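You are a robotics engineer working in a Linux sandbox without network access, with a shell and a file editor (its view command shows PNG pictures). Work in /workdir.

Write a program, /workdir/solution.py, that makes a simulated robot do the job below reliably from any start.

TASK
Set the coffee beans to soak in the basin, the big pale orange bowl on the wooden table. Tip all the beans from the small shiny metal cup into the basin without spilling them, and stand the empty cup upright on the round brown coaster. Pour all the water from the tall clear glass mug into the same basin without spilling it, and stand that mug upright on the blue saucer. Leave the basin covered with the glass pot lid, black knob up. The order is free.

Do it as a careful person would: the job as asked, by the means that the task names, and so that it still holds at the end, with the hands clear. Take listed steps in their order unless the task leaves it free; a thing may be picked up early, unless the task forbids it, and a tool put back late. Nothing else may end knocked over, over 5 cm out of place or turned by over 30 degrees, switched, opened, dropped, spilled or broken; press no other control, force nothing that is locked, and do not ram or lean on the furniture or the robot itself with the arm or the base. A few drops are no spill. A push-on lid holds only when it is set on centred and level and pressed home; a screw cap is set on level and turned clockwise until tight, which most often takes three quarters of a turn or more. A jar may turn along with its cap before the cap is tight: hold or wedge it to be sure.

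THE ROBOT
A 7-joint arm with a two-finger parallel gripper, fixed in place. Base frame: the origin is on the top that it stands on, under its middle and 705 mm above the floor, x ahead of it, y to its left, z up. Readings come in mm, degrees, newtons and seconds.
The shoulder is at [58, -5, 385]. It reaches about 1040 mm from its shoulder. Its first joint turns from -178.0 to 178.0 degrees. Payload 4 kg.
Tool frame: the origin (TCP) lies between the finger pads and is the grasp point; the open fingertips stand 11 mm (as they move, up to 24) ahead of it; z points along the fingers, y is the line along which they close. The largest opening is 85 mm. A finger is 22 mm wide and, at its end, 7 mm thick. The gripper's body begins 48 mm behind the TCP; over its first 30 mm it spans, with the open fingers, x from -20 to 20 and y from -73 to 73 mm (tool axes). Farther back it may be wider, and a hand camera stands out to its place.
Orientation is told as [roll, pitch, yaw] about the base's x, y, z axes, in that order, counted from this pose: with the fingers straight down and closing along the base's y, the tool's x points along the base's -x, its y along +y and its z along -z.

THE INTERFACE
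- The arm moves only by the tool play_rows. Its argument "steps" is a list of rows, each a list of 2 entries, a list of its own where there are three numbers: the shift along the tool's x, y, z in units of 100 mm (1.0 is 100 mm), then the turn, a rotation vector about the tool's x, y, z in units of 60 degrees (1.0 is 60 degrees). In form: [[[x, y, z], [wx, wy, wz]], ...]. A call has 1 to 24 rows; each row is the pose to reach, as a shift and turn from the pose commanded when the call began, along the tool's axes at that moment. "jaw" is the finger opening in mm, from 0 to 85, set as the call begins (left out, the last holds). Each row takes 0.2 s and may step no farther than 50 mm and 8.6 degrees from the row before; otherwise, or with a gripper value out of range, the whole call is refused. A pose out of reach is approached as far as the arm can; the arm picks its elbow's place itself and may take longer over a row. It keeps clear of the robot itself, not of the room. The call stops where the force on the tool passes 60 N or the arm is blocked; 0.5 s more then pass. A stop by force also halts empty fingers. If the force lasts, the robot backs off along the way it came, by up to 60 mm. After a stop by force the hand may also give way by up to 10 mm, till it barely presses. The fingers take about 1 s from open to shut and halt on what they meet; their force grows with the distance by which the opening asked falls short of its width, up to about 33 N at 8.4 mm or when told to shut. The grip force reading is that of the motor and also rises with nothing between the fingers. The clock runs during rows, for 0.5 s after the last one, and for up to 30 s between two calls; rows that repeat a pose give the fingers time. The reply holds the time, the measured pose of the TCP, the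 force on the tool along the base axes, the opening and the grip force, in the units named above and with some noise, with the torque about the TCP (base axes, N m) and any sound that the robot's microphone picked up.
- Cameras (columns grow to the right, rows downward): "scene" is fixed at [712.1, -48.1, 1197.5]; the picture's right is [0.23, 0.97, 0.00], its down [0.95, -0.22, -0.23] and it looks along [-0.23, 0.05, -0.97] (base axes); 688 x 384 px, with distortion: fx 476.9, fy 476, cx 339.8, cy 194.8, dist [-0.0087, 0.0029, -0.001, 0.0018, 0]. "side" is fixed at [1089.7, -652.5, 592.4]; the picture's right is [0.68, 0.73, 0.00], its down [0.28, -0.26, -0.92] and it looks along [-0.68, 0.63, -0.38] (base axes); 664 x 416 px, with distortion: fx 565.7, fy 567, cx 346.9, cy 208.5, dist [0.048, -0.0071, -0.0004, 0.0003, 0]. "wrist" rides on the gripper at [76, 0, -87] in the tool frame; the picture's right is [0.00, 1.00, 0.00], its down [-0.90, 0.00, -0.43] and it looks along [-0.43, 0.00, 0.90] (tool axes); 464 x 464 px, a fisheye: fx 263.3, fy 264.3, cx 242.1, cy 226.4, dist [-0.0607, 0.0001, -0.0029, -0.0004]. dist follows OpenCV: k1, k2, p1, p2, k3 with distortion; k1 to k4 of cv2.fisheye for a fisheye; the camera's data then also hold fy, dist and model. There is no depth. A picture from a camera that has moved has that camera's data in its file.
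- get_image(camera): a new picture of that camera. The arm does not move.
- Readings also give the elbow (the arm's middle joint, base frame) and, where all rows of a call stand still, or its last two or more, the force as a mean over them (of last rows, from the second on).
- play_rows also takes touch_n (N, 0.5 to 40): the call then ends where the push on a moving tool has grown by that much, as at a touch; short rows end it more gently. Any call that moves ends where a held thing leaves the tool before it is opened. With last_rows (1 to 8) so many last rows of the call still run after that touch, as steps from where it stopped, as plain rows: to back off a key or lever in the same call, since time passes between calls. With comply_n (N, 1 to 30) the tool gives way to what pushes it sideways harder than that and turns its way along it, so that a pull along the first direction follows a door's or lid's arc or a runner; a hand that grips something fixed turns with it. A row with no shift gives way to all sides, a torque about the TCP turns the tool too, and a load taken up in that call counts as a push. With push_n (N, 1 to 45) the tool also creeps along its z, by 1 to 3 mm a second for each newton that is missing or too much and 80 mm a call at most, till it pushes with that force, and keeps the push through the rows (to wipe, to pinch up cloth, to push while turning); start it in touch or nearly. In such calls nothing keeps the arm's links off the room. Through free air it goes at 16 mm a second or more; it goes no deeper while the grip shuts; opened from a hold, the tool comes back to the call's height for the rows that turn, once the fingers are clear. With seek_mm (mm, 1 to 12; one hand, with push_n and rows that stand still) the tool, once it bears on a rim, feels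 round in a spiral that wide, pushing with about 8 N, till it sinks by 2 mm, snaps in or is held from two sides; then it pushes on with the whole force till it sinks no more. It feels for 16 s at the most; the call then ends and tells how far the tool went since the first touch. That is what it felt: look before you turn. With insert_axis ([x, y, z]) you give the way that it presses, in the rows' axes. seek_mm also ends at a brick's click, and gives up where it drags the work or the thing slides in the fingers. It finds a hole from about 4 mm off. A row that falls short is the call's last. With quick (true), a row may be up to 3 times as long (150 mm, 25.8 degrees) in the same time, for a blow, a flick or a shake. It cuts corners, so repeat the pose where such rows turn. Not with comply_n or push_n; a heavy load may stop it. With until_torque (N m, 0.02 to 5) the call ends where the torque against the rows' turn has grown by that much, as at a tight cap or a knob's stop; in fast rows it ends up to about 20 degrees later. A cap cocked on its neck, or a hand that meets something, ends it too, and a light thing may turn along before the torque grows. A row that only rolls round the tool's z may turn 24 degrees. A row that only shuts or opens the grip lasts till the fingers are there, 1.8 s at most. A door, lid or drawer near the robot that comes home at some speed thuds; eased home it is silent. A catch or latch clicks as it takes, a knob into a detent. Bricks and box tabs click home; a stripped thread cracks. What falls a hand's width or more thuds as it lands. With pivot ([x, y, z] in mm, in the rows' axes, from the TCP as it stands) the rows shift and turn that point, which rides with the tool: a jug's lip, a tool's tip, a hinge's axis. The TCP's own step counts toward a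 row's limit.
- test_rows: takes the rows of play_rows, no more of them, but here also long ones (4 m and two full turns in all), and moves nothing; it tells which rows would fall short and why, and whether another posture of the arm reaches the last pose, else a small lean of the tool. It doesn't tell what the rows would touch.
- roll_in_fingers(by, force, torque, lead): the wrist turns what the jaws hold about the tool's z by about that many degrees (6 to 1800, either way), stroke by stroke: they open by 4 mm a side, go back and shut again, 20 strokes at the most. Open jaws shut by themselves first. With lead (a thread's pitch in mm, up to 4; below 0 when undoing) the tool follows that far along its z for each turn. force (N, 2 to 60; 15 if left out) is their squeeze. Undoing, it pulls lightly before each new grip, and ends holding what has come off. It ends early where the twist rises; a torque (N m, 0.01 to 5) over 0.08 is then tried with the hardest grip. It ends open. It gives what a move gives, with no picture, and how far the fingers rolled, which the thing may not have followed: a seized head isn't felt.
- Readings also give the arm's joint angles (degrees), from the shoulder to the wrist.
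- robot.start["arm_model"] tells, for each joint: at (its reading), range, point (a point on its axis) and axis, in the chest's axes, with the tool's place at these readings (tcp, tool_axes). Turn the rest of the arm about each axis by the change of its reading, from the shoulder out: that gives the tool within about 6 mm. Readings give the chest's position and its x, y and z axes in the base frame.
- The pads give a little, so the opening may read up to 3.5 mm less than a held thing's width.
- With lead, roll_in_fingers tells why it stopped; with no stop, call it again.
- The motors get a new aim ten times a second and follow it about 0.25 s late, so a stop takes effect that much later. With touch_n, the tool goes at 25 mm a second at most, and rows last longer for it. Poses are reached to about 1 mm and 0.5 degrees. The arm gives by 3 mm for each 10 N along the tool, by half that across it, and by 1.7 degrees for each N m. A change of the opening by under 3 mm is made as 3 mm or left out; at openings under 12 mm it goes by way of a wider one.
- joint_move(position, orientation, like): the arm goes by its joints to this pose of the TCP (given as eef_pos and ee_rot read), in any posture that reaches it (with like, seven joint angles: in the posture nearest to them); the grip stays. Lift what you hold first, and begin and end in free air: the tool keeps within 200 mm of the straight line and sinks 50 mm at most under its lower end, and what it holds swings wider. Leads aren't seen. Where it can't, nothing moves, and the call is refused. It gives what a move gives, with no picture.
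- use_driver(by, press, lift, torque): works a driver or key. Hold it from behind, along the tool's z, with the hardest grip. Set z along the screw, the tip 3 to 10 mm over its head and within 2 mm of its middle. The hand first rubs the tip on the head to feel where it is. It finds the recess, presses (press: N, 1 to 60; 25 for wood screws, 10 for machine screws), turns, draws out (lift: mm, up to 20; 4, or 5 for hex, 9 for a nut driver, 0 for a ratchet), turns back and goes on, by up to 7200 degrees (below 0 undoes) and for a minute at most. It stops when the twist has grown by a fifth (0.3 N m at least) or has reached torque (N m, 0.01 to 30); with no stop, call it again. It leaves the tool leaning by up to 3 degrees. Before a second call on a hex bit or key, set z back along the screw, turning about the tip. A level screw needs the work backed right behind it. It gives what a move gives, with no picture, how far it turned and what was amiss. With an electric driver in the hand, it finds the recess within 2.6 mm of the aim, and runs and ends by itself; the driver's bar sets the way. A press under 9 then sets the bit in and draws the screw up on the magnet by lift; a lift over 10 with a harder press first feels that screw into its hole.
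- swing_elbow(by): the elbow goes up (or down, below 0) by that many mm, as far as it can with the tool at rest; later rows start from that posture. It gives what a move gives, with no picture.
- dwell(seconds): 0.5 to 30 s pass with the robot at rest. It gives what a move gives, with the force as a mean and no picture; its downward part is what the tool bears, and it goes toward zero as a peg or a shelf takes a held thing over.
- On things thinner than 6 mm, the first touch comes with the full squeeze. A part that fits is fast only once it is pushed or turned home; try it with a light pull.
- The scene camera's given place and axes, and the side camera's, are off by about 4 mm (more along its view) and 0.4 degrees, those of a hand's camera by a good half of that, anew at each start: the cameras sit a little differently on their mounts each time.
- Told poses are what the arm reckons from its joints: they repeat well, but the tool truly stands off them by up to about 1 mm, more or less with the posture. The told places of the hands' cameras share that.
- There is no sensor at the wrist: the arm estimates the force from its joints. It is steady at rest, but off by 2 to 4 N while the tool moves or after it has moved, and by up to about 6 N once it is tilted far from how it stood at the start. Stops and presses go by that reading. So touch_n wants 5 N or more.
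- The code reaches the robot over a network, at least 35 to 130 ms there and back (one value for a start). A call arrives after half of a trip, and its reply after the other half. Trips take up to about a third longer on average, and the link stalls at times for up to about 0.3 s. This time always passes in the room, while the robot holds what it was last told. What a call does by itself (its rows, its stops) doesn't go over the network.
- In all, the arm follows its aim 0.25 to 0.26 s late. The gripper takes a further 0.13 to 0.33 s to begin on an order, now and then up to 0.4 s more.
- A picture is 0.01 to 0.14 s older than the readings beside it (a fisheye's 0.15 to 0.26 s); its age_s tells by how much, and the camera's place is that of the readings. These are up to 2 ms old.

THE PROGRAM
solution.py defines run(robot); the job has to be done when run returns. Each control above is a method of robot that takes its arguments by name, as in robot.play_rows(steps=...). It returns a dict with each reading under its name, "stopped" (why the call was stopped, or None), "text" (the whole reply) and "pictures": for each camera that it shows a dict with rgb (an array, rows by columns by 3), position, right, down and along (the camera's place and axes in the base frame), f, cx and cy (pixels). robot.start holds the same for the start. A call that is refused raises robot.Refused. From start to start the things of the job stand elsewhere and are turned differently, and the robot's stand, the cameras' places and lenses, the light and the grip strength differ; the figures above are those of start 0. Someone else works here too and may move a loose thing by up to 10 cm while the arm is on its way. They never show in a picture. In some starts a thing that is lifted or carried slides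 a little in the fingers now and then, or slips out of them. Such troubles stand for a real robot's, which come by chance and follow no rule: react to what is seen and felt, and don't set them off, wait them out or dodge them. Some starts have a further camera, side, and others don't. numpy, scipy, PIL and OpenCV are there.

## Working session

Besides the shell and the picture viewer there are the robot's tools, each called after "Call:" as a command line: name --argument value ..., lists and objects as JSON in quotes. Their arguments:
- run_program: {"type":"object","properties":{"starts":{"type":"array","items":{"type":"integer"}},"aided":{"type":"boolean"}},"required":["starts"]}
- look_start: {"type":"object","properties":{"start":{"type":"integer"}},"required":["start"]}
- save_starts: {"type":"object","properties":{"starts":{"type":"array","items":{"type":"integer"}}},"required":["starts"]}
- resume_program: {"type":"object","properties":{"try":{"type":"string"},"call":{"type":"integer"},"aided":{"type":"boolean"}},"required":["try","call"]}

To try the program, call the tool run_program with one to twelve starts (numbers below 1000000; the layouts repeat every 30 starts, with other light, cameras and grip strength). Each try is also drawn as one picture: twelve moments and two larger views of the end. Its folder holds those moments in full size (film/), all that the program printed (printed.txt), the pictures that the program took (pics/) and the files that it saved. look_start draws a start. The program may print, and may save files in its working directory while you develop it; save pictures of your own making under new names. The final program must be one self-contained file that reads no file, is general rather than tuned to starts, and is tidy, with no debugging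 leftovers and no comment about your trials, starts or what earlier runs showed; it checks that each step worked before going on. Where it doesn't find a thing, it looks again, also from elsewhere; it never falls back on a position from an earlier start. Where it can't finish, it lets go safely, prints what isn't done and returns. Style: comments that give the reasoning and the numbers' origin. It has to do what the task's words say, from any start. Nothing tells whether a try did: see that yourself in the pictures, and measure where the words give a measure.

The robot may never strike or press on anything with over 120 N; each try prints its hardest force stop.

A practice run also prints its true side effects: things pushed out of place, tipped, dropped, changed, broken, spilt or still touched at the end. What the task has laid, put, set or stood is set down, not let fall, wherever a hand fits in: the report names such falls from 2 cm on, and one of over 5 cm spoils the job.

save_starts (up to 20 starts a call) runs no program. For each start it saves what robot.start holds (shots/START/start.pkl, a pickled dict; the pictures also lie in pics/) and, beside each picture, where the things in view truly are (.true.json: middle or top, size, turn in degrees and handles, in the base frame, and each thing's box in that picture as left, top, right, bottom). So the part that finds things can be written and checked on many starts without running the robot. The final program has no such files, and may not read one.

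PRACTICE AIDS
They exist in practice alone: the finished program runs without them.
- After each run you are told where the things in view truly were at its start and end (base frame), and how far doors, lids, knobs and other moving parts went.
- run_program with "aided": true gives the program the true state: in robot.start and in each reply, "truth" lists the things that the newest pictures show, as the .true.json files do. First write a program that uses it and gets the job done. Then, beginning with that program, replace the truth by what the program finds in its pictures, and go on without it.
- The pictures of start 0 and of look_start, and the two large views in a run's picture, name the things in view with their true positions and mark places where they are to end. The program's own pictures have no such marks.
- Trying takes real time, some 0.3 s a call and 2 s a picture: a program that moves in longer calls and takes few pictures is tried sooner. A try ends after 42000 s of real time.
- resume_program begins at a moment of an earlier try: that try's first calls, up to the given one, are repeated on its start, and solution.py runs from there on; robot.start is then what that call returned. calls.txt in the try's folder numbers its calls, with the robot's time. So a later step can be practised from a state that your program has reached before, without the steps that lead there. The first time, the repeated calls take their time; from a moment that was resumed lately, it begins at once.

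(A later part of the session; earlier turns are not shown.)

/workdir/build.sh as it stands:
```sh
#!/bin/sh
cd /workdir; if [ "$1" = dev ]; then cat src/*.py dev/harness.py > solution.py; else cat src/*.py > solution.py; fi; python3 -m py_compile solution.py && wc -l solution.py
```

```bash
cd /workdir && cat src/10_geometry.py src/30_arm.py && cat dev/harness.py
```

```text
"""Set coffee beans to soak: empty the cup and the mug into the basin, stand them on the coaster
and the saucer, and cover the basin with the lid.

The scene camera tells roughly where the six things are, and the wrist camera measures each one
again just before it matters. Grasp, pour and set-down are chosen together on a model of the arm,
as a vessel cannot change hands half way. Every step is checked by sight, opening or force; one
that fails raises a Setback, on which the arm gets clear, looks afresh and goes on from there.
"""
import itertools
from dataclasses import dataclass, replace

import cv2
import numpy as np
from scipy import ndimage, optimize
from scipy.spatial.transform import Rotation

# ----------------------------------------------------------------------------------------------
# Geometry. Lengths are in mm and angles in degrees, in the base frame; the table top is z = 0.
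# ----------------------------------------------------------------------------------------------

UP = np.array([0.0, 0.0, 1.0])
FINGERS_DOWN = np.diag([-1.0, 1.0, -1.0])  # tool axes at ee_rot = [0, 0, 0]

# Outer radius and height of each thing, measured from pictures. The mug is without its handle.
SIZE = {"basin": (94, 86), "cup": (31.5, 70), "coaster": (48, 6),
        "mug": (39, 150), "saucer": (75, 16), "lid": (107, 56)}
HANDLE_REACH, HANDLE_TOP = 78, 130  # the mug's handle: from the mug's axis, and over its foot
FALLEN_AXIS = 30  # height of the cup's axis when it lies on its side
# Where each thing is to end, and how high its foot stands there. The mug stands in the saucer's
# well, and the domed lid's edge hangs a little below the basin's rim.
TARGET = {"cup": "coaster", "mug": "saucer", "lid": "basin"}
SEAT = {"coaster": 6, "saucer": 5, "basin": 86}


def wrap(angle):
    return (np.asarray(angle, float) + 180) % 360 - 180


def heading(angle):
    """Level unit vector(s) at this azimuth."""
    a = np.radians(angle)
    return np.stack([np.cos(a), np.sin(a), np.zeros_like(a)], -1)


def azimuth(v):
    v = np.asarray(v, float)
    return np.degrees(np.arctan2(v[..., 1], v[..., 0]))


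def turn(axis, angle):
    """Rotation matrices about unit axes; both arguments broadcast."""
    v = np.asarray(axis, float) * np.radians(angle)[..., None]
    return Rotation.from_rotvec(v.reshape(-1, 3)).as_matrix().reshape(v.shape + (3,))


def rotvec(R):
    return Rotation.from_matrix(R.reshape(-1, 3, 3)).as_rotvec().reshape(R.shape[:-1])


def apply(R, v):
    return (R @ np.asarray(v, float)[..., None])[..., 0]


def at_height(xy, z):
    return np.array([xy[0], xy[1], z], float)


def distance(a, b):
    """Level distance between places."""
    return np.linalg.norm(np.asarray(a)[..., :2] - np.asarray(b)[..., :2], axis=-1)


def hand_axes(az, dip):
    """Tool axes with the fingers pointing along azimuth az, dip below level, camera on top."""
    level = np.array([[0.0, 0, 1], [0, -1, 0], [1, 0, 0]])
    return turn(UP, az) @ turn([0, 1, 0], dip) @ level


def bearing(R):
    """The azimuth of hand_axes, read from the line along which the fingers close."""
    return azimuth(R[..., 1]) + 90


class Path:
    """Tool poses p[..., step, 3] and R[..., step, 3, 3]; leading axes hold alternatives."""

    def __init__(self, p, R):
        p, R = np.asarray(p, float), np.asarray(R, float)
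        shape = np.broadcast_shapes(p.shape[:-1], R.shape[:-2], (1,))
        self.p, self.R = np.broadcast_to(p, shape + (3,)), np.broadcast_to(R, shape + (3, 3))

    def __len__(self):
        return self.p.shape[-2]

    def __add__(self, other):
        lead = np.broadcast_shapes(self.p.shape[:-2], other.p.shape[:-2])
        p = [np.broadcast_to(a.p, lead + a.p.shape[-2:]) for a in (self, other)]
        R = [np.broadcast_to(a.R, lead + a.R.shape[-3:]) for a in (self, other)]
        return Path(np.concatenate(p, -2), np.concatenate(R, -3))

    def __getitem__(self, steps):
        return Path(self.p[..., steps, :], self.R[..., steps, :, :])

    def pick(self, index):
        return Path(self.p[index], self.R[index])

    def at(self, s):
        """Poses at the fractional steps s."""
        i = np.clip(np.floor(s).astype(int), 0, len(self) - 2)
        a, b, f = self[i], self[i + 1], (s - i)[:, None]
        w = rotvec(b.R @ a.R.swapaxes(-1, -2)) * f
        return Path(a.p + (b.p - a.p) * f, turn(w, np.degrees(1)) @ a.R)

    def split(self, parts):
        return self.at(np.linspace(0, len(self) - 1, parts * (len(self) - 1) + 1))

    def extent(self):
        """Length and turn of each step."""
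        w = rotvec(self[1:].R @ self[:-1].R.swapaxes(-1, -2))
        return (np.linalg.norm(np.diff(self.p, axis=-2), axis=-1),
                np.degrees(np.linalg.norm(w, axis=-1)))


# ----------------------------------------------------------------------------------------------
# The arm's kinematics, to foresee which grasps and pours it can follow to their end.
# ----------------------------------------------------------------------------------------------

class Kinematics:
    def __init__(self, start):
        model = start["arm_model"]
        chest, axes = np.array(start["chest position"]), np.array(start["chest axes"])
        self.zero, self.limits = np.array(model["at"]), np.array(model["range"], float)
        self.points = chest + np.array(model["point"]) @ axes
        self.axes = np.array(model["axis"]) @ axes
        self.axes /= np.linalg.norm(self.axes, axis=1, keepdims=True)
        self.tcp = chest + np.array(model["tcp"]) @ axes
        self.tool = Rotation.from_matrix((np.array(model["tool_axes"]) @ axes).T).as_matrix()
        self.shoulder = at_height(self.points[0], self.points[1, 2])
        chain = np.array([self.points[1], self.points[3], self.points[5], self.tcp])
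        self.upper, self.fore, self.hand = np.linalg.norm(np.diff(chain, axis=0), axis=1)

    def forward(self, q):
        """TCP, tool axes, and each joint's point and axis, for joint angles q[n, 7]."""
        R, t = np.tile(np.eye(3), (len(q), 1, 1)), np.zeros((len(q), 3))
        points, axes = np.empty((2, len(q), 7, 3))
        change = np.radians(q - self.zero)[..., None, None]
        for i in range(7):
            points[:, i], axes[:, i] = R @ self.points[i] + t, R @ self.axes[i]
            K = np.cross(np.eye(3), self.axes[i])
            R = R @ (np.eye(3) + np.sin(change[:, i]) * K + (1 - np.cos(change[:, i])) * (K @ K))
            t = points[:, i] - R @ self.points[i]
        return R @ self.tcp + t, R @ self.tool, points, axes

    def step(self, q, p, R):
        """One least-squares step toward the poses, which is close to how the arm itself moves.

        Also gives the pose error before the step (a radian counts as 300 mm) and the joint
        motion that a unit of tool motion costs, which soars near a singular posture.
        """
        tcp, tool, points, axes = self.forward(q)
        Jt = np.concatenate([np.cross(axes, tcp[:, None] - points) / 300, axes], -1)
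        error = np.concatenate([(p - tcp) / 300, rotvec(R @ tool.swapaxes(1, 2))], -1)
        G = np.linalg.inv(Jt.swapaxes(1, 2) @ Jt + 4e-4 * np.eye(6))
        q = q + np.clip(np.degrees(apply(Jt, apply(G, error))), -40, 40)
        return (np.clip(q, *self.limits.T), 300 * np.linalg.norm(error, axis=1),
                np.sqrt(np.trace(G, axis1=1, axis2=2)))

    def postures(self, p, R):
        """Elbow-up joint angles for poses p[n], R[n], and the index of the pose of each.

        The closed form for a spherical shoulder and wrist gives three leans of the elbow and
        both bends of the wrist; a few steps then take up the small offsets between the links.
        """
        combos = list(itertools.product(range(len(p)), (-35, 0, 35), (1, -1)))
        index, lean, bend = np.array(combos).T
        p, R, y = p[index], R[index], [0, 1, 0]
        u = p - self.hand * R[:, :, 2] - self.shoulder
        d = np.linalg.norm(u, axis=1)
        u /= d[:, None]

        def corner(a, b, opposite):
            return np.degrees(np.arccos(np.clip((a**2 + b**2 - opposite**2) / (2 * a * b), -1, 1)))

        def zyz(M, sign):
            return (azimuth(M[:, :2, 2] * sign), azimuth(M[:, 2, :2] * sign * [-1, 1]),
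                    np.ravel(sign) * np.degrees(np.arccos(np.clip(M[:, 2, 2], -1, 1))))

        q4 = 180 - corner(self.upper, self.fore, d)
        rise = np.degrees(np.arccos(u[:, 2])) - corner(self.upper, d, self.fore)
        upper = turn(u, lean) @ turn(UP, azimuth(u)) @ turn(y, rise)
        q1, q3, q2 = zyz(upper, np.where(rise < 0, -1, 1)[:, None])
        q5, q7, q6 = zyz((upper @ turn(y, q4)).swapaxes(1, 2) @ R @ turn(UP, 180), bend[:, None])
        q = np.clip(np.stack([q1, q2, -q3, q4, -q5, q6, -q7], 1), *self.limits.T)
        for _ in range(6):
            q, error, _ = self.step(q, p, R)
        return q[error < 1], index[error < 1]


# ----------------------------------------------------------------------------------------------
# Moving the arm.
# ----------------------------------------------------------------------------------------------

class Setback(Exception):
    """A step did not work; the job looks afresh and tries it again."""


class Arm:
    ROW_TIME, MOST_ROWS = 0.2, 24

    def __init__(self, robot, planner):
        self.robot, self.planner, self.kin = robot, planner, planner.kin
        self.note(robot.start)

    def note(self, reply):
        self.reply = reply
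        self.p, self.q = np.array(reply["eef_pos"], float), np.array(reply["joint angles"], float)
        roll_pitch_yaw = Rotation.from_euler("xyz", reply["ee_rot"], degrees=True)
        self.R = roll_pitch_yaw.as_matrix() @ FINGERS_DOWN
        self.gap = reply["finger_gap"]
        return reply["stopped"]

    @property
    def here(self):
        return Path(self.p, self.R)

    def shifted(self, by):
        return Path(self.p + by, self.R)

    def rows(self, path):
        """Poses as rows: shifts in units of 100 mm and turns in units of 60 degrees."""
        shifts = (path.p - self.p) @ self.R / 100
        turns = np.degrees(rotvec(self.R.T @ path.R)) / 60
        return np.stack([shifts, turns], 1).tolist()

    def move(self, path, speed=170, spin=30, **options):
        """Go through the poses at up to `speed` mm/s and `spin` deg/s; tells why it stopped, if so.

        The arm rests between two calls, so each call eases in and out over two rows.
        """
        path = self.here + path
        length, angle = path.extent()
        clock = np.r_[0, np.cumsum(np.maximum(length / speed, angle / spin) + 1e-6)] / self.ROW_TIME
        calls = int(np.ceil(clock[-1] / (self.MOST_ROWS - 2)))
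        count = int(np.ceil(clock[-1] / calls)) + 2
        pace = np.minimum(np.minimum(np.arange(count), np.arange(count)[::-1]) + 1, 3)
        for call in range(calls):
            times = (call + np.cumsum(pace) / pace.sum()) * clock[-1] / calls
            part = path.at(np.interp(times, clock, np.arange(len(path))))
            stopped = self.note(self.robot.play_rows(steps=self.rows(part), **options))
            if stopped:
                return stopped
        return None

    def go(self, path, **options):
        """A move that has to arrive."""
        stopped = self.move(path, **options)
        length, angle = (self.here + path[-1:]).extent()
        if stopped or length[0] > 8 or angle[0] > 4:
            raise Setback(f"a move fell short ({stopped or 'out of reach'})")

    def can_follow(self, path):
        """Ask the arm whether it could go through these poses, thinned out to one call's rows."""
        steps = np.unique(np.linspace(0, len(path) - 1, self.MOST_ROWS).round().astype(int))
        try:
            reply = self.robot.test_rows(steps=self.rows(path[steps]))
        except self.robot.Refused:
            return False
        return "every row is in reach" in reply["text"]

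    def jaw(self, opening):
        """Set the fingers; seven rows at rest cover their delay and about 1 s of travel."""
        rest = [[[0, 0, 0], [0, 0, 0]]] * 7
        self.note(self.robot.play_rows(steps=rest, jaw=opening))
        return self.gap

    def rise(self, height):
        if self.p[2] < height - 10:
            self.move(self.shifted((height - self.p[2]) * UP), speed=120)

    def rest(self, seconds):
        self.note(self.robot.dwell(seconds=seconds))

    def travel(self, goal, ignore=(), load=None):
        """Go to the posture `goal` by the joints, which tilts the hand; tells if it got there.

        The routes weighed rise at either end or not, and pass half way with the shoulder and the
        elbow as they come or set to hold the hand higher.
        """
        def lifted(q):
            p, R = self.kin.forward(q[None])[:2]
            p = p + max(380 - p[0, 2], 0) * UP
            for _ in range(6):
                q = self.kin.step(q.reshape(1, 7), p, R)[0][0]
            return q

        routes = []
        for a, b in itertools.product((self.q, lifted(self.q)), (goal, lifted(goal))):
            half = (a + b) / 2
            middles = [half - [0, back, 0, bend, 0, 0, 0]
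                       for back in (12, 25, 40) for bend in (-25, 0, 25)]
            middles += [np.r_[half[0], 10, 0, 85, half[4:]]]
            routes += [[self.q, a, *middle, b, goal] for middle in [[]] + [[m] for m in middles]]

        def cost(corners):
            legs = [(u, v) for u, v in zip(corners, corners[1:]) if np.abs(v - u).max() > 1]
            q = np.vstack([goal] + [np.linspace(u, v, 16)[1:] for u, v in legs])
            heights = self.kin.forward(q)[0][:, 2]
            sag = max(min(self.p[2], heights[0], 280) - heights.min(), 0)
            return (self.planner.posture_cost(q, ignore, load).max() + sag / 10
                    + sum(0.2 + np.abs(v - u).max() / 200 for u, v in legs))

        costs = [cost(route) for route in routes]
        if not np.isfinite(min(costs)):
            return False
        route = routes[int(np.argmin(costs))]
        return all(self.joint_leg(u, v) for u, v in zip(route, route[1:]))

    def joint_leg(self, start, goal):
        """Tells whether the arm got there.

        joint_move allows a bow of 200 mm and a sag of 50, so wide swings are halved.
        """
        if np.abs(goal - start).max() < 1:
            return True
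        tcp, tool = self.kin.forward(np.linspace(start, goal, 12))[:2]
        bow = np.linalg.norm(tcp - np.linspace(tcp[0], tcp[-1], 12), axis=1).max()
        if bow < 130 and tcp[:, 2].min() > min(tcp[0, 2], tcp[-1, 2]) - 30:
            angles = Rotation.from_matrix(tool[-1] @ FINGERS_DOWN).as_euler("xyz", degrees=True)
            try:
                stopped = self.note(self.robot.joint_move(
                    position=tcp[-1].tolist(), orientation=angles.tolist(), like=goal.tolist()))
            except self.robot.Refused:
                if np.abs(goal - start).max() < 40:
                    return False
            else:
                if stopped:
                    raise Setback(f"a move fell short ({stopped})")
                return True
        half = (start + goal) / 2
        return self.joint_leg(start, half) and self.joint_leg(half, goal)


# ---- development harness (not part of the final program) ----
import json, time, sys, pickle
np.set_printoptions(precision=1, suppress=True, linewidth=200)
NM={'cup of coffee beans':'cup','popcorn bowl':'basin','cork coaster':'coaster','glass mug':'mug','saucer':'saucer','glass pot lid':'lid'}
class Proxy:
    def __init__(s, robot):
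        s.r=robot; s.start=robot.start; s.Refused=robot.Refused; s.T={}; s.job=None; s.n=0; s.t=0; s.rel=None; s.pics=[]; s.take(robot.start,'start')
    def place(s,n):
        t=s.T[n]; c=np.array(t['centre'],float)
        if n=='mug': c=c-19.5*heading(t['yaw'])
        return at_height(c,t['foot_top_z'][0])
    def take(s,o,what):
        for t in o.get('truth') or []:
            n=NM.get(t['name'])
            if not n: continue
            old=s.T.get(n); s.T[n]=t
            held=s.job and s.job.held and s.job.held.name==n
            if old and not held and (np.abs(np.subtract(old['centre'],t['centre'])).max()>2 or abs(old['tilt']-t['tilt'])>1):
                print(f'    [{s.n}] TRUTH {n} moved during {what}',old['centre'],'->',t['centre'],'yaw',old['yaw'],t['yaw'],'tilt',t['tilt'])
    def __getattr__(s,k):
        f=getattr(s.r,k)
        def g(**a):
            o=f(**a); s.n+=1; s.take(o,k); who=[sys._getframe(i).f_code.co_name for i in (1,2,3)]
            if 't' in o: s.t=o['t']
            if k=='get_image':
                j=s.job; s.pics.append(dict(n=s.n,cam=a['camera'],who=who,p=j.arm.p.tolist(),R=j.arm.R.tolist(),q=j.arm.q.tolist(),gap=j.arm.gap,held=j.held and [j.held.name,float(j.held.dip),float(j.held.height),j.held.handle,float(j.held.ahead)],emptied=sorted(j.emptied),shift=j.wrist_shift.tolist(),sshift=j.scene_shift.tolist(),truth=dict(s.T),seen=[NM[t['name']] for t in o.get('truth') or [] if t['name'] in NM],where={k:v.tolist() for k,v in j.where.items()},pos=list(map(float,o['pictures'][a['camera']]['position']))))
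                json.dump(s.pics,open('log.json','w'))
            elif 'eef_pos' in o:
                x=''; j=s.job
                if j.held and j.held.name in s.T and any(NM.get(t['name'])==j.held.name for t in o.get('truth') or []):
                    R=Rotation.from_euler('xyz',o['ee_rot'],degrees=True).as_matrix()@FINGERS_DOWN; A=R@hand_axes(0,j.taken.dip).T
                    t=s.T[j.held.name]; rel=(np.array(t['centre'])-o['eef_pos'])@A
                    x=f" rel {rel} tilt {t['tilt']} / {np.degrees(np.arccos(A[2,2])):.0f}"
                snd=o.get('sound') or o.get('sounds') or ''
                print(f"    [{s.n}] {o['t']:.1f} {k[:5]} {who[2] if who[1] in ('go','travel','joint_leg') else who[1]} {np.array(o['eef_pos'])} F{np.array(o['contact_force'])} gap {o['finger_gap']} {o['grip_force']}{x} {(o['stopped'] or '')[:90]} {snd}")
            return o
        return g
_init=Job.__init__
def _i(self,robot): _init(self,robot); robot.job=self
Job.__init__=_i
_search=Survey.search
def _s(self,name,picture,middle,reach=NEARBY,mark=None):
    sc,pl=_search(self,name,picture,middle,reach,mark); who=[sys._getframe(i).f_code.co_name for i in (1,2)]; P=self.robot
    if who[0]!='notice_moves' or distance(pl,middle)>25 and sc>.45:
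        print(f'  search {name} {who[0]} {who[1]} score {sc:.2f} off {(pl-middle)[:2]}',('err %s'%(pl-P.place(name))[:2]) if name in P.T else pl[:2])
    return sc,pl
Survey.search=_s
_hd=handle_direction
def handle_direction(picture,place,expected=None):
    h=_hd(picture,place,expected); T=PROXY.T
    print('  handle',h,'expected',expected,'err %.0f'%wrap(h-T['mug']['yaw']) if 'mug' in T else ''); return h
_fr=fit_rim
def fit_rim(*a):
    r=_fr(*a); print('  fit',r,'dip %.0f height %.0f ahead %.0f'%(a[2][0].dip,a[2][0].height,a[2][0].ahead)); return r
_g=Job.grasp
def _gg(self,options):
    print('  GRASP',[(round(float(o[0]),1),o[1].name,o[1].dip,o[1].height,o[1].handle,round(float(o[2])))+tuple(o[4:]) for o in options[:2]]); o=_g(self,options); print('  shifts',self.wrist_shift,self.scene_shift); return o
Job.grasp=_gg
_run=run
def run(robot):
    global PROXY
    PROXY=Proxy(robot); t=time.time(); _run(PROXY)
    print('END sim',PROXY.t,'calls',PROXY.n,'real',round(time.time()-t),'cpu',round(time.process_time()))
```

```bash
cd /workdir && ls dev old | head -60 && cat src/20_planner.py
```

```text
dev:
__pycache__
base.py
cam.py
exp1.py
exp2.py
harness.py
kin.py
lay.py
resume304.py
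resume531.py
resume531b.py
resume531c.py

old:
solution_015.py
solution_021.py
solution_022.py
solution_024.py
solution_031.py
src_v1
src_v2
src_v3
src_v4
src_v5
src_v6
src_v7
src_v8


# ----------------------------------------------------------------------------------------------
# Planning: many grasps, pours and set-downs are followed through with the kinematics, and the
# one that stays farthest from joint ends, singular postures and obstacles is taken.
# ----------------------------------------------------------------------------------------------

# Balls (x, y, z, radius; tool frame) that cover the open hand, measured from side pictures:
# fingers, linkage, palm, the box under it, the camera, the white module on top, the wrist.
HAND = np.array([(0, s * y, z, r) for s in (1, -1) for y, z, r in
                 ((48, 4, 14), (55, -25, 18), (55, -52, 23), (55, -78, 23))]
                + [(0, 0, -72, 30), (-34, 0, -102, 31), (82, 0, -97, 23), (54, 27, -150, 31),
                   (54, -27, -150, 31), (0, 0, -270, 50), (0, 0, -310, 65)]
                + [(0, 0, z, 42) for z in (-120, -155, -190, -230)], float)
CAMERA = np.array([76.0, 0, -87])  # the wrist camera in the tool frame
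LINK_RADIUS = 55
# The robot's own stand, measured from pictures: its plate, the camera pole and the arm's column.
PLATE_MIDDLE, PLATE_HALF, PLATE_TOP = np.array([22, 43]), np.array([112, 175]), 105
POSTS = [(-50, 165, 32, 1200), (60, 0, 55, 440)]
# Ground farther than this from every known thing may hold other things, up to about this high.
KNOWN_GROUND, CLUTTER_TOP = 170, 240
CEILING = 1000  # the scene camera hangs over the table from about 1100 up
AZIMUTHS = np.arange(-180, 180, 15.0)
LIFT = 30  # this far over its seat a thing is free of it
CARRY = SIZE["basin"][1] + 35  # a carried thing's foot passes at least this high
LIFTING_REACH = 840  # at about 880, arm and full mug together take all the shoulder's torque


@dataclass
class Grip:
    """How an upright thing is held: fingers dipping by `dip`, the TCP `height` over its foot."""
    name: str
    dip: float
    height: float
    handle: float = None  # azimuth of the handle, from the direction of the fingers
    ahead: float = 0.0  # how far the TCP lies beyond the thing's axis

    def tool(self, foot, axes):
        """Tool poses for poses of the thing, whose x axis runs along the fingers."""
        return Path(foot + apply(axes, [self.ahead, 0, self.height]), axes @ hand_axes(0, self.dip))

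    def upright(self, place, az, rise=0):
        return self.tool(place + rise * UP, turn(UP, np.asarray(az)[..., None]))

    def in_tool(self, points):
        """Points given from the thing's foot, in the tool frame."""
        return (np.asarray(points) - [self.ahead, 0, self.height]) @ hand_axes(0, self.dip)

    def after_slide(self, shift, swivel):
        """The grip once the rim has shifted (tool frame) and the thing swivelled in the pads."""
        top, dip = SIZE[self.name][1], self.dip + swivel
        if self.name == "cup":  # any flatter, the hand would meet the table before the cup does
            dip = max(dip, 22)
        x, _, z = hand_axes(0, dip) @ (self.in_tool(top * UP) + shift)
        return replace(self, dip=dip, ahead=-x, height=top - z)

    def balls(self):
        """Balls that cover the held thing's outline, in the tool frame."""
        radius, top = SIZE[self.name]
        points = [(radius - 8) * heading(a) + [0, 0, z] for a in range(0, 360, 30)
                  for z in np.linspace(8, top - 8, 1 + top // 35)]
        if self.handle is not None:
            points += [(HANDLE_REACH - 8) * heading(self.handle) + [0, 0, z]
                       for z in (45, 70, 95, HANDLE_TOP - 8)]
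        return np.column_stack([self.in_tool(points), np.full(len(points), 10.0)])


# The vessels are held from the side near their centres of mass, so that they don't swivel when
# tipped. The cup's grips dip enough to keep the wrist off the table, the mug's little enough to
# keep the palm off the glass. The lid is held by its knob, with the fingertips just off its dome.
GRIPS = {"cup": [Grip("cup", 25, 42), Grip("cup", 35, 42)],
         "mug": [Grip("mug", 18, 76), Grip("mug", 18, 92)],
         "lid": [Grip("lid", 90, 56), Grip("lid", 65, 57)]}
RIM_GRIPS = [Grip("mug", 25, 143), Grip("mug", 40, 142)]  # over the handle, to turn the mug by
# The cup's first grip, turned by 90 degrees along with a cup that lies with its mouth ahead.
FALLEN_GRIP = Grip("cup", 115, FALLEN_AXIS, ahead=7)
PINCH = 25  # the TCP's height to pinch a bean: the shut fingertips then end 1 mm over the table
# Nothing leaves either vessel before a tilt of 60 degrees. Beans have left the cup by 110 degrees
# and water the mug by 100; 20 more make sure.
EMPTY_TILT = {"cup": 110, "mug": 100}
POUR_SIDES = {"cup": range(-60, 61, 30), "mug": range(-90, 91, 30)}  # from the fingers' direction


def place_balls(balls, p, R):
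    return p[..., None, :] + balls[:, :3] @ R.swapaxes(-1, -2)


def gap_to_post(points, x, y, radius, top):
    beside = np.hypot(points[..., 0] - x, points[..., 1] - y) - radius
    above = points[..., 2] - top
    return np.where((beside > 0) & (above > 0), np.hypot(beside, above), np.maximum(beside, above))


def shortfall(value, enough):
    """A cost of 0 where the value is enough, growing to 1 as it falls to zero."""
    return np.maximum(1 - value / enough, 0) ** 2


def cheapest(options, keep):
    return sorted(options, key=lambda option: option[0])[:keep]


class Planner:
    def __init__(self, kinematics, where):
        self.kin = kinematics
        self.where = where  # name -> the middle of each thing's foot, kept up by the caller

    def seat(self, target):
        return at_height(self.where[target], SEAT[target])

    def free_ground(self, name):
        """Free places for a thing: its own, then some toward the others, and so on the table."""
        home, middle = self.where[name], np.mean(list(self.where.values()), 0)
        places = [home] + [at_height(home + f * (middle - home), 0) for f in np.linspace(0.2, 1, 5)]
        return [place for place in places if place[2] > 0 or all(
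            distance(place, self.where[other]) > SIZE[name][0] + SIZE[other][0]
            for other in self.where if other != name)]

    def posts(self, ignore):
        """The things as upright cylinders; the lid as its flat glass and its knob."""
        found = []
        for name, (x, y, foot) in self.where.items():
            if name not in ignore:
                shapes = {"lid": [(SIZE["lid"][0], 28), (20, SIZE["lid"][1])],
                          "mug": [SIZE["mug"], (HANDLE_REACH, HANDLE_TOP)]}.get(name, [SIZE[name]])
                found += [(x, y, radius, foot + top) for radius, top in shapes]
        return found

    def clearance(self, points, radii, ignore):
        """Least gap between the balls and the things on the table or the robot's stand."""
        outside = np.abs(points[..., :2] - PLATE_MIDDLE) - PLATE_HALF
        outside = np.concatenate([outside, points[..., 2:] - PLATE_TOP], -1)
        gap = np.linalg.norm(np.maximum(outside, 0), axis=-1)
        for post in POSTS + self.posts(ignore):
            gap = np.minimum(gap, gap_to_post(points, *post))
        return (gap - radii).min(-1)

    def posture_cost(self, q, ignore=(), load=None):
        """Cost of the postures q[n, 7]; infinite where one is at a joint's end or too near."""
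        tcp, tool, joints, _ = self.kin.forward(q)
        hand = place_balls(HAND, tcp, tool)
        fore = joints[:, 5:6] + (joints[:, 3:4] - joints[:, 5:6]) * np.linspace(0.2, 1, 5)[:, None]
        upper = joints[:, 3:4] + (joints[:, 1:2] - joints[:, 3:4]) * np.c_[[0.2, 0.4]]
        balls = np.concatenate([hand, fore, upper], 1)
        radii = np.concatenate([HAND[:, 3], np.full(7, LINK_RADIUS)])
        gap = np.minimum(self.clearance(balls, radii, ignore), (balls[..., 2] - radii).min(1) + 10)
        gap = np.minimum(gap, CEILING - (balls[..., 2] + radii).max(1))
        if load is not None:
            gap = np.minimum(gap, self.clearance(place_balls(load, tcp, tool), load[:, 3], ignore))
        known = np.array([place[:2] for place in self.where.values()] + [PLATE_MIDDLE])
        astray = distance(balls[:, :, None], known).min(-1) + radii
        depth = np.minimum(astray - KNOWN_GROUND, CLUTTER_TOP - (balls[..., 2] - radii)).max(1)
        margin = np.minimum(q - self.kin.limits[:, 0], self.kin.limits[:, 1] - q).min(1)
        cost = (4 * shortfall(gap, 40) + 4 * shortfall(margin, 25)
                + (np.maximum(depth, 0) / 100) ** 2 + shortfall(joints[:, 3, 2] - 250, 250) * 4)
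        return np.where((gap < 4) | (margin < 3), np.inf, cost)

    def follow(self, q, path, ignore=(), load=None):
        """Follow path[n] from the postures q[n]: the postures at the end and the worst cost."""
        lead = np.broadcast_shapes(q.shape[:-1], path.p.shape[:-2], (1,))
        q, cost = np.broadcast_to(q, lead + (7,)).copy(), np.zeros(lead)
        p = np.broadcast_to(path.p, lead + path.p.shape[-2:])
        R = np.broadcast_to(path.R, lead + path.R.shape[-3:])
        for i in range(len(path)):
            live = np.flatnonzero(np.isfinite(cost))
            if not len(live):
                break
            now = q[live]
            for _ in range(3):
                now, error, effort = self.kin.step(now, p[live, i], R[live, i])
            here = self.posture_cost(now, ignore, load) + (effort / 8) ** 2
            q[live], cost[live] = now, np.maximum(cost[live], np.where(error > 3, np.inf, here))
        return q, cost

    # -- paths ---------------------------------------------------------------------------------

    def swing(self, start, end, steps=12):
        """Paths between poses that differ by a turn about the vertical, round the column."""
        f = np.linspace(0, 1, steps + 1)
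        a, b = start.p - self.kin.shoulder, end.p - self.kin.shoulder
        sweep = wrap(azimuth(b) - azimuth(a))
        reach = np.hypot(a[..., 0], a[..., 1]) * (1 - f) + np.hypot(b[..., 0], b[..., 1]) * f
        height = a[..., 2] * (1 - f) + b[..., 2] * f
        p = reach[..., None] * heading(azimuth(a) + sweep * f) + height[..., None] * UP
        yaw = sweep + wrap(bearing(end.R) - bearing(start.R) - sweep)
        return Path(self.kin.shoulder + p, turn(UP, yaw * f) @ start.R)

    def carry(self, grip, start, end):
        """From the pose `start` straight up, where the thing is upright, round, and down to `end`.

        The foot clears by 35 mm the basin and whatever stands within a hand's length of the way.
        """
        way = self.swing(start, end).p.reshape(-1, 3)
        foot = max([CARRY] + [top + 35 for x, y, radius, top in self.posts([grip.name])
                              if distance(way, (x, y)).min() < radius + 150])
        a, b = (Path(np.maximum(e.p, [-np.inf, -np.inf, foot + grip.height]),
                     hand_axes(bearing(e.R), grip.dip)) for e in (start, end))
        return (start + a).split(2)[:-1] + self.swing(a, b) + (b + end).split(2)[1:]

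    def lift(self, grip, place, az):
        """Two poses: just off the table and drawn in to where the arm can raise it, and lifted."""
        inward = at_height(self.kin.shoulder - place, 0)
        near = place + inward * max(1 - LIFTING_REACH / np.linalg.norm(inward), 0) * (place[2] == 0)
        return grip.upright(near, az, 4) + grip.upright(near, az, LIFT)

    @staticmethod
    def approach(grip, place, az):
        """Four poses: looking down on the thing, drawn back, 85 mm short of it, and round it."""
        grasp, top = grip.upright(place, az), place[2] + SIZE[grip.name][1]
        ready = Path(grasp.p - 85 * grasp.R[..., 2], grasp.R)
        # From a dip of 45 degrees on, the camera sees straight down past the palm. The view is
        # from 20 mm short of the axis and 180 mm over the top, with the fingers 50 mm above it.
        az = np.asarray(az)[..., None]
        axes = hand_axes(az, max(grip.dip, 45))
        view = Path(at_height(place, top + 180) - 20 * heading(az) - apply(axes, CAMERA), axes)
        if grip is FALLEN_GRIP:  # leaning back so far, the camera cannot look straight down
            view = Path(grasp.p - 150 * grasp.R[..., 2], grasp.R)
        back = Path(np.maximum(ready.p, [-np.inf, -np.inf, top + 45]),
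                    hand_axes(az, max(grip.dip, 35)))
        return view + back + ready + grasp

    def tipping(self, grip, az, side):
        """Tip the vessel toward `side` of the fingers' direction az, with its lip over the basin.

        The lip stays 25 mm short of the basin's middle, as what leaves it flies on a little. From
        70 degrees on, where pouring begins, it is as low as keeps vessel and hand 14 mm clear of
        the rim. Before that they keep 35 mm, as the foot then passes the rim, and a swivel in the
        pads shifts it most. Gives a pose for every 10 degrees, and the lip's height while pouring.
        """
        radius, top = SIZE[grip.name]
        tilts = np.arange(0, EMPTY_TILT[grip.name] + 21, 10.0)
        axes = turn(heading(side + 90), tilts)
        feet = -25 * heading(side) - apply(axes, radius * heading(side) + top * UP)
        local = grip.tool(feet, axes)
        balls = np.vstack([HAND, grip.balls()])
        points = place_balls(balls, local.p, local.R)
        room = balls[:, 3] + np.interp(tilts, (50, 70), (35, 14))[:, None]
        beside = np.maximum(np.hypot(points[..., 0], points[..., 1]) - SIZE["basin"][0], 0)
        over_rim = SIZE["basin"][1] + np.sqrt(np.maximum(room**2 - beside**2, 0))
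        lip = (np.where(beside < room, over_rim, room + 15) - points[..., 2]).max(1)
        yaw = turn(UP, np.asarray(az)[..., None])
        feet = self.where["basin"] + apply(yaw, feet + lip[:, None] * UP)
        return grip.tool(feet, yaw @ axes), lip[tilts >= 70].mean()

    # -- choices, each as a list of tuples that begin with their cost, cheapest first ------------

    def overviews(self, place, q):
        """Postures with the camera 430 mm over a place and the hand over all: (cost, posture).

        At a low dip the fingers hide more of the ground; at the end of its reach the arm has to
        look from short of the place.
        """
        az, dip, short = np.array(list(itertools.product(AZIMUTHS[::2], (45, 65, 85), (20, 100)))).T
        axes = hand_axes(az, dip)
        cameras = at_height(place, 430) - short[:, None] * heading(az)
        postures, index = self.kin.postures(cameras - apply(axes, CAMERA), axes)
        if not len(postures):
            return []
        cost = self.posture_cost(postures) + np.abs(postures - q).max(1) / 100
        cost += (shortfall(dip - 45, 20) / 2 + short / 40)[index]
        return cheapest([(c, posture) for c, posture in zip(cost, postures) if np.isfinite(c)], 4)

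    def lookouts(self, grip, q, start, target):
        """Poses near `start` that show the target past the held thing: (cost, pose).

        The camera sees freely along a line 6 degrees above the fingers' direction. To point that
        line downward, a vessel is pitched, though well short of spilling.
        """
        pitches = (0,) if grip.name == "lid" else (30, 45)
        options = np.array(list(itertools.product(range(-60, 61, 30), pitches, (30, 110))), float)
        axes = hand_axes(bearing(start.R[0]) + options[:, 0], grip.dip + options[:, 1])
        cameras = start.p[0] + options[:, 2:] * UP + apply(axes, CAMERA)
        sight = apply(axes @ turn([0, 1, 0], -6), UP)
        spot = at_height(self.where[target], SIZE[target][1])
        cameras = spot + sight * (cameras[:, 2:] - spot[2]) / sight[:, 2:]
        poses = Path((cameras - apply(axes, CAMERA))[:, None], axes[:, None])
        way = (start + poses).split(5)
        cost = self.follow(q, way[1:], [grip.name], grip.balls())[1]
        cost += sum(part.sum(1) for part in way.extent()) / 200
        return cheapest([(cost[i], poses.pick(i)) for i in np.flatnonzero(np.isfinite(cost))], 2)

    def grasps(self, grips, azimuths):
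        """Ways to reach and lift: (cost, grip, azimuth, first posture, last posture)."""
        found = []
        for grip in grips:
            place = self.where[grip.name]
            path = self.approach(grip, place, azimuths) + self.lift(grip, place, azimuths)
            first, index = self.kin.postures(path.p[:, 0], path.R[:, 0])
            if len(first):
                last, cost = self.follow(first, path.split(2).pick(index), [grip.name])
                found += [(cost[i], grip, azimuths[index[i]], first[i], last[i])
                          for i in np.flatnonzero(np.isfinite(cost))]
        return cheapest(found, None)

    def pours(self, grip, q, start):
        """Ways to carry from the pose `start` and pour: (cost, azimuth, side, posture there)."""
        found = []
        for side in POUR_SIDES[grip.name]:
            if grip.handle is not None and abs(wrap(side - grip.handle)) < 60:
                continue  # the handle would hang under the stream
            tips, lip = self.tipping(grip, AZIMUTHS, side)
            wrists = tips.p - self.kin.hand * tips.R[..., 2] - self.kin.shoulder
            reach = np.linalg.norm(wrists, axis=-1).max(1)
            k = np.flatnonzero(reach < self.kin.upper + self.kin.fore)
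            if not len(k):
                continue
            way = self.carry(grip, start, tips[:1].pick(k))
            over, cost = self.follow(q, way[1:], [grip.name], grip.balls())
            cost += self.follow(over, tips.pick(k), [grip.name, "basin"], grip.balls())[1]
            cost += (lip - 100) / 40  # the longer the fall, the more splash
            cost += max(abs(side) - 60, 0) / 30  # tipped sideways, the camera looks past the basin
            cost += way.extent()[1].sum(1) / 300  # less turning on the way is calmer
            found += [(cost[i], AZIMUTHS[k[i]], side, over[i])
                      for i in np.flatnonzero(np.isfinite(cost))]
        return cheapest(found, 6)

    def set_downs(self, grip, q, start, seat, ignore):
        """Ways to carry from the pose `start` to a seat, set down and leave: (cost, azimuth)."""
        way = self.carry(grip, start, grip.upright(seat, AZIMUTHS, LIFT))
        over, cost = self.follow(q, way[1:], ignore, grip.balls())
        cost += self.follow(over, self.approach(grip, seat, AZIMUTHS)[::-1].split(2), ignore)[1]
        cost += way.extent()[1].sum(1) / 300
        return cheapest([(c, az) for c, az in zip(cost, AZIMUTHS) if np.isfinite(c)], 6)

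    def errands(self, name, pour, handle=None):
        """Grasps that go on to a pour, if asked, and a set-down: (cost, grip, azimuth, posture).

        The mug's handle has to point away from the hand: within 55 degrees it stays beyond the
        fingertips, and up to 80 they enter its opening, which is 65 mm high.
        """
        azimuths = AZIMUTHS if handle is None else handle + np.arange(-80, 81, 10.0)
        options = []
        for cost, grip, az, first, lifted in self.grasps(GRIPS[name], azimuths):
            if handle is not None:
                grip = replace(grip, handle=float(wrap(handle - az)))
                cost += max(abs(grip.handle) - 55, 0) / 20 + (grip.height - 76) / 40
            if cost < 5 or handle is None:  # rather than take the mug awkwardly, it is turned first
                options.append((cost, grip, az, first, lifted))
        found, target = [], TARGET[name]
        for cost, grip, az, first, lifted in cheapest(options, 60):
            if len(found) >= 16:
                break
            start = self.lift(grip, self.where[name], az)[-1:]
            stages = [(0, lifted, start)] if not pour else [
                (more, over, self.tipping(grip, az_over, side)[0][:1])
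                for more, az_over, side, over in self.pours(grip, lifted, start)[:1]]
            for more, q, pose in stages:
                for last, _ in self.set_downs(grip, q, pose, self.seat(target), [name, target])[:1]:
                    found.append((cost + more + last, grip, az, first))
        return cheapest(found, 4)

    def twists(self, handle):
        """Ways to turn the mug on the spot so it can be taken: (cost, grip, az, posture, turn)."""
        place, found = self.where["mug"], []
        wanted = np.array([(c, az) for c, _, az, _, _ in self.grasps(GRIPS["mug"], AZIMUTHS)])
        if not len(wanted):
            return []
        # From 55 to 115 degrees off the fingers' direction, the handle would lie under a finger.
        offsets = np.r_[np.arange(-50, 51, 10.0), np.arange(120, 241, 10.0)]
        turns = np.r_[np.arange(-120, -10, 10.0), np.arange(20, 121, 10.0)]
        off = np.abs(wrap(handle + turns[:, None] - wanted[:, 1]))
        left = (wanted[:, 0] + np.maximum(off - 50, 0) / 12).min(1) + np.abs(turns) / 100
        for cost, grip, az, first, lifted in self.grasps(RIM_GRIPS, handle - offsets)[:24]:
            grip = replace(grip, handle=float(wrap(handle - az)))
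            way = grip.tool(place + 3 * UP, turn(UP, az + np.outer(turns, np.linspace(0, 1, 9))))
            q, more = self.follow(lifted, way, ["mug"], grip.balls())
            leave = self.approach(grip, place, az + turns)[::-1]
            total = cost + np.maximum(more, self.follow(q, leave, ["mug"])[1]) + left
            if np.isfinite(total.min()):
                found.append((total.min(), grip, az, first, turns[total.argmin()]))
        return cheapest(found, 4)

    def pinches(self, bean, q):
        """Postures from which the fingers can go straight down round a bean: (cost, posture)."""
        way = Path(bean + np.outer((150, 90, PINCH), UP), hand_axes(AZIMUTHS[:, None], 90))
        first, index = self.kin.postures(way.p[:, 0], way.R[:, 0])
        if not len(first):
            return []
        cost = self.follow(first, way.pick(index))[1] + np.abs(first - q).max(1) / 100
        return cheapest([(c, posture) for c, posture in zip(cost, first) if np.isfinite(c)], 4)
```

```bash
cd /workdir && ./build.sh dev
```

```text
1878 solution.py
```

Call:
run_program --starts '[553,547]' --aided true

```text
start 553: the program ran to its end; ended at 238 s after 98 calls; force stops 0; side effects: none; picture: runs/033_start553/film.png
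truly, at the start (base frame, mm): cup of coffee beans middle [406.0, -118.0, 35.0], turned -2.0 degrees; popcorn bowl middle [434.0, -316.0, 43.0], turned -119.0 degrees; cork coaster middle [454.0, -4.0, 3.0], turned 40.0 degrees; glass mug middle [419.0, -667.0, 75.0], turned -92.0 degrees; saucer middle [123.0, -768.0, 8.0], turned -122.0 degrees; glass pot lid middle [150.0, -350.0, 28.0], turned -90.0 degrees
truly, at the end (base frame, mm): cup of coffee beans middle [454.0, -5.0, 41.0], turned 21.0 degrees; popcorn bowl middle [434.0, -316.0, 43.0], turned -119.0 degrees; cork coaster middle [454.0, -4.0, 3.0], turned 40.0 degrees; glass mug middle [116.0, -787.0, 80.0], turned -116.0 degrees; saucer middle [123.0, -768.0, 8.0], turned -122.0 degrees; glass pot lid middle [436.0, -315.0, 114.0], turned -90.0 degrees
truly, parts that move: coffee mill drawer slides from 0 (shut) to 75 (open) mm: 0 at the start, 0 to 0 on the way, 0 at the end
 F[-1.1 -0.7 -3. ] gap 76.0 25.4 rel [20.  -8.4 -2.6] tilt 1 / 0 stopped in row 16: the force on the tool changed by as much as was asked; the commanded po 
    [71] 189.9 play_ let_go [ 124.4 -766.6   84.7] F[ 0.  -0.7 -1.4] gap 85.1 0.0  
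    [72] 192.3 play_ put_on_target [ 124.7 -685.6  110.2] F[-1.9  1.  -1. ] gap 85.1 0.0  
  search saucer locate put_on_target score 0.90 off [1. 0.] err [2.2 1.6]
    [74] 194.8 play_ put_on_target [ 124.2 -755.   222.9] F[-1.5  1.2 -0.2] gap 85.1 0.0  
  search mug locate put_on_target score 0.92 off [2.7 1.3] err [2.3 4.3]
  GRASP [(0.5, 'lid', 65, 57, None, 75), (0.5, 'lid', 65, 57, None, 60)]
    [77] 201.2 joint <genexpr> [ 188.6 -619.6  536.2] F[ 0.7 -1.7 -0.9] gap 85.1 0.1  
    [78] 206.0 joint <genexpr> [ 141.  -401.   124.5] F[-0.4  0.5 -1. ] gap 85.1 0.1  
  search lid locate grasp score 0.89 off [-2.7 -0.6] err [ 1.4 -1.2]
    [80] 207.4 play_ grasp [ 142.4 -385.3  134.5] F[-0.6 -0.3  0.8] gap 85.1 0.0  
  search lid check_still_there grasp score 0.89 off [-0.5  0.5] err [ 1.6 -0.2]
    [82] 211.8 play_ close_on [ 152.  -350.7   56.9] F[-0.8 -1.4 -0.4] gap 85.1 0.0  
    [83] 214.5 play_ close_on [ 152.2 -350.8   57.3] F[ 0.  -1.8  0.6] gap 41.6 26.2  
  shifts [-1.9  0.9  0.8] [11.  -2.6  0. ]
    [84] 218.7 play_ pick_up [ 151.7 -350.7  178. ] F[-0.7 -1.4 -3.6] gap 41.6 26.7 rel [  0.8  -0.2 -29. ] tilt 0 / 0  
    [87] 221.7 play_ carry_over [ 436.4 -316.3  178.2] F[-0.7 -1.8 -4. ] gap 41.6 27.0 rel [  0.2   0.4 -29.2] tilt 0 / 0  
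  search basin locate confirm score 0.77 off [-0.3 -0.6] err [ 1.3 -0.4]
    [89] 223.1 play_ come_down [ 435.9 -315.5  173.6] F[-1.4 -1.9 -4.2] gap 41.6 26.9 rel [  0.5  -0.  -29.6] tilt 0 / 0  
    [91] 227.0 play_ touch_down [ 436.  -315.8  143.2] F[ 0.2 -0.9 -3.1] gap 41.6 26.8 rel [  0.8   0.2 -29.2] tilt 0 / 0 stopped in row 16: the force on the tool changed by as much as was asked; the commanded po 
    [92] 229.6 play_ let_go [ 436.2 -315.8  143.2] F[ 0.5 -1.5 -0.8] gap 85.1 0.0  
    [93] 231.7 play_ put_on_target [ 426.7 -350.7  221. ] F[-1.2 -0.4 -0.7] gap 85.1 0.2  
    [94] 232.9 play_ put_on_target [ 422.3 -365.5  210.3] F[-0.4  0.   0.2] gap 85.1 0.1  
  search lid locate put_on_target score 0.91 off [ 0.8 -1. ] err [ 0.8 -1.7]
    [96] 238.0 joint <genexpr> [  80.3 -741.8  319.3] F[ 0.4 -0.6 -1. ] gap 85.1 0.2  
  search mug locate inspect score 0.89 off [ 3.6 -2.3] err [ 4.6 -1. ]
  handle -120.0 expected -120.0 err -4
END sim 238.0 calls 98 real 3072 cpu 45

start 547: the program ran to its end; ended at 279 s after 109 calls; force stops 0; side effects: none; picture: runs/033_start547/film.png
truly, at the start (base frame, mm): cup of coffee beans middle [367.0, 84.0, 35.0], turned -140.0 degrees; popcorn bowl middle [479.0, -384.0, 43.0], turned 175.0 degrees; cork coaster middle [328.0, -97.0, 3.0], turned -63.0 degrees; glass mug middle [384.0, -723.0, 75.0], turned 88.0 degrees; saucer middle [187.0, -662.0, 8.0], turned -65.0 degrees; glass pot lid middle [150.0, -350.0, 28.0], turned -90.0 degrees
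truly, at the end (base frame, mm): cup of coffee beans middle [329.0, -94.0, 41.0], turned -179.0 degrees; popcorn bowl middle [479.0, -384.0, 43.0], turned 174.0 degrees; cork coaster middle [328.0, -97.0, 3.0], turned -63.0 degrees; glass mug middle [194.0, -679.0, 80.0], turned -69.0 degrees; saucer middle [187.0, -662.0, 8.0], turned -65.0 degrees; glass pot lid middle [482.0, -384.0, 114.0], turned -90.0 degrees
truly, parts that move: coffee mill drawer slides from 0 (shut) to 75 (open) mm: 0 at the start, 0 to 0 on the way, 0 at the end; coffee mill crank turns from 0 (shut) to 360 (open) degrees: 0 at the start, 0 to 0 on the way, 0 at the end
uch as was asked; the commanded po 
    [82] TRUTH mug moved during play_rows [193.0, -681.0, 81.0] -> [194.0, -679.0, 80.0] yaw -69.0 -69.0 tilt 0
    [82] 233.1 play_ let_go [ 188.9 -662.2   86.5] F[ 1.2 -0.8  1.3] gap 85.0 0.2  
    [83] 235.3 play_ put_on_target [ 228.2 -594.4  120.5] F[ 0.9 -1.  -1.9] gap 85.0 0.2  
  search saucer locate put_on_target score 0.86 off [2.5 0.9] err [ 3.2 -1.6]
    [85] 237.9 play_ put_on_target [ 193.2 -654.9  225.2] F[ 1.8 -0.9 -0.6] gap 85.0 0.0  
  search mug locate put_on_target score 0.89 off [-0.5  3.5] err [ 0.1 -0.3]
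  GRASP [(0.6, 'lid', 65, 57, None, 45), (0.6, 'lid', 65, 57, None, 60)]
    [88] 243.4 joint <genexpr> [ 296.7 -665.8  444.5] F[ 0.9 -2.3 -0.6] gap 85.0 0.0  
    [89] 247.6 joint <genexpr> [ 113.7 -387.3  124.7] F[ 0.6 -0.8  0.2] gap 85.0 0.2  
  search lid locate grasp score 0.90 off [-2.6 -1.3] err [-2.1 -1.8]
    [91] 249.0 play_ grasp [ 123.6 -376.8  134.5] F[0.5 0.8 0.2] gap 85.0 0.0  
  search lid check_still_there grasp score 0.91 off [-0.1  0.5] err [-1.3 -1.2]
    [93] 253.4 play_ close_on [ 148.4 -351.2   56.9] F[-0.9  0.1 -1.4] gap 85.0 0.1  
    [94] 256.4 play_ close_on [ 149.  -351.7   57. ] F[-2.2  0.6  1.8] gap 41.3 40.7  
  shifts [ 1.5 -0.6 -2.3] [ -0.3 -12.5   0. ]
    [95] 260.6 play_ pick_up [ 148.4 -351.8  177.3] F[-0.8 -0.2 -3.9] gap 41.3 40.0 rel [  1.7   0.8 -28.3] tilt 0 / 0  
    [98] 264.2 play_ carry_over [ 480.3 -387.2  180. ] F[ 0.5 -1.  -3.5] gap 41.3 40.7 rel [  1.2   0.4 -29. ] tilt 0 / 0  
  search basin locate confirm score 0.73 off [-2.8 -0.7] err [-1.4 -2.7]
    [100] 265.7 play_ come_down [ 480.  -385.4  172.8] F[-0.5 -0.3 -3.5] gap 41.3 41.2 rel [  1.6   0.4 -28.8] tilt 0 / 0  
    [102] 269.8 play_ touch_down [ 480.7 -385.6  143.2] F[-0.5  0.9 -4.9] gap 41.3 40.3 rel [  1.3   0.9 -29.2] tilt 0 / 0 stopped in row 17: the force on the tool changed by as much as was asked; the commanded po 
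    [103] 272.6 play_ let_go [ 480.2 -385.5  142.8] F[ 1.3  0.4 -0.1] gap 85.0 0.0  
    [104] 274.7 play_ put_on_target [ 455.4 -411.1  220.7] F[ 0.6 -0.6 -0.8] gap 85.0 0.0  
    [105] 276.0 play_ put_on_target [ 442.8 -423.1  210.7] F[0.7 0.2 0.1] gap 85.0 0.1  
  search lid locate put_on_target score 0.89 off [-1.1 -1.9] err [-2.7 -3.6]
    [107] 278.6 joint <genexpr> [ 137.9 -663.1  318.9] F[-0.1  0.   0.1] gap 85.0 0.2  
  search mug locate inspect score 0.79 off [-7.9 -0. ] err [-4.7 -2.1]
  handle -68.0 expected -70.0 err 1
END sim 278.6 calls 109 real 1172 cpu 48
```

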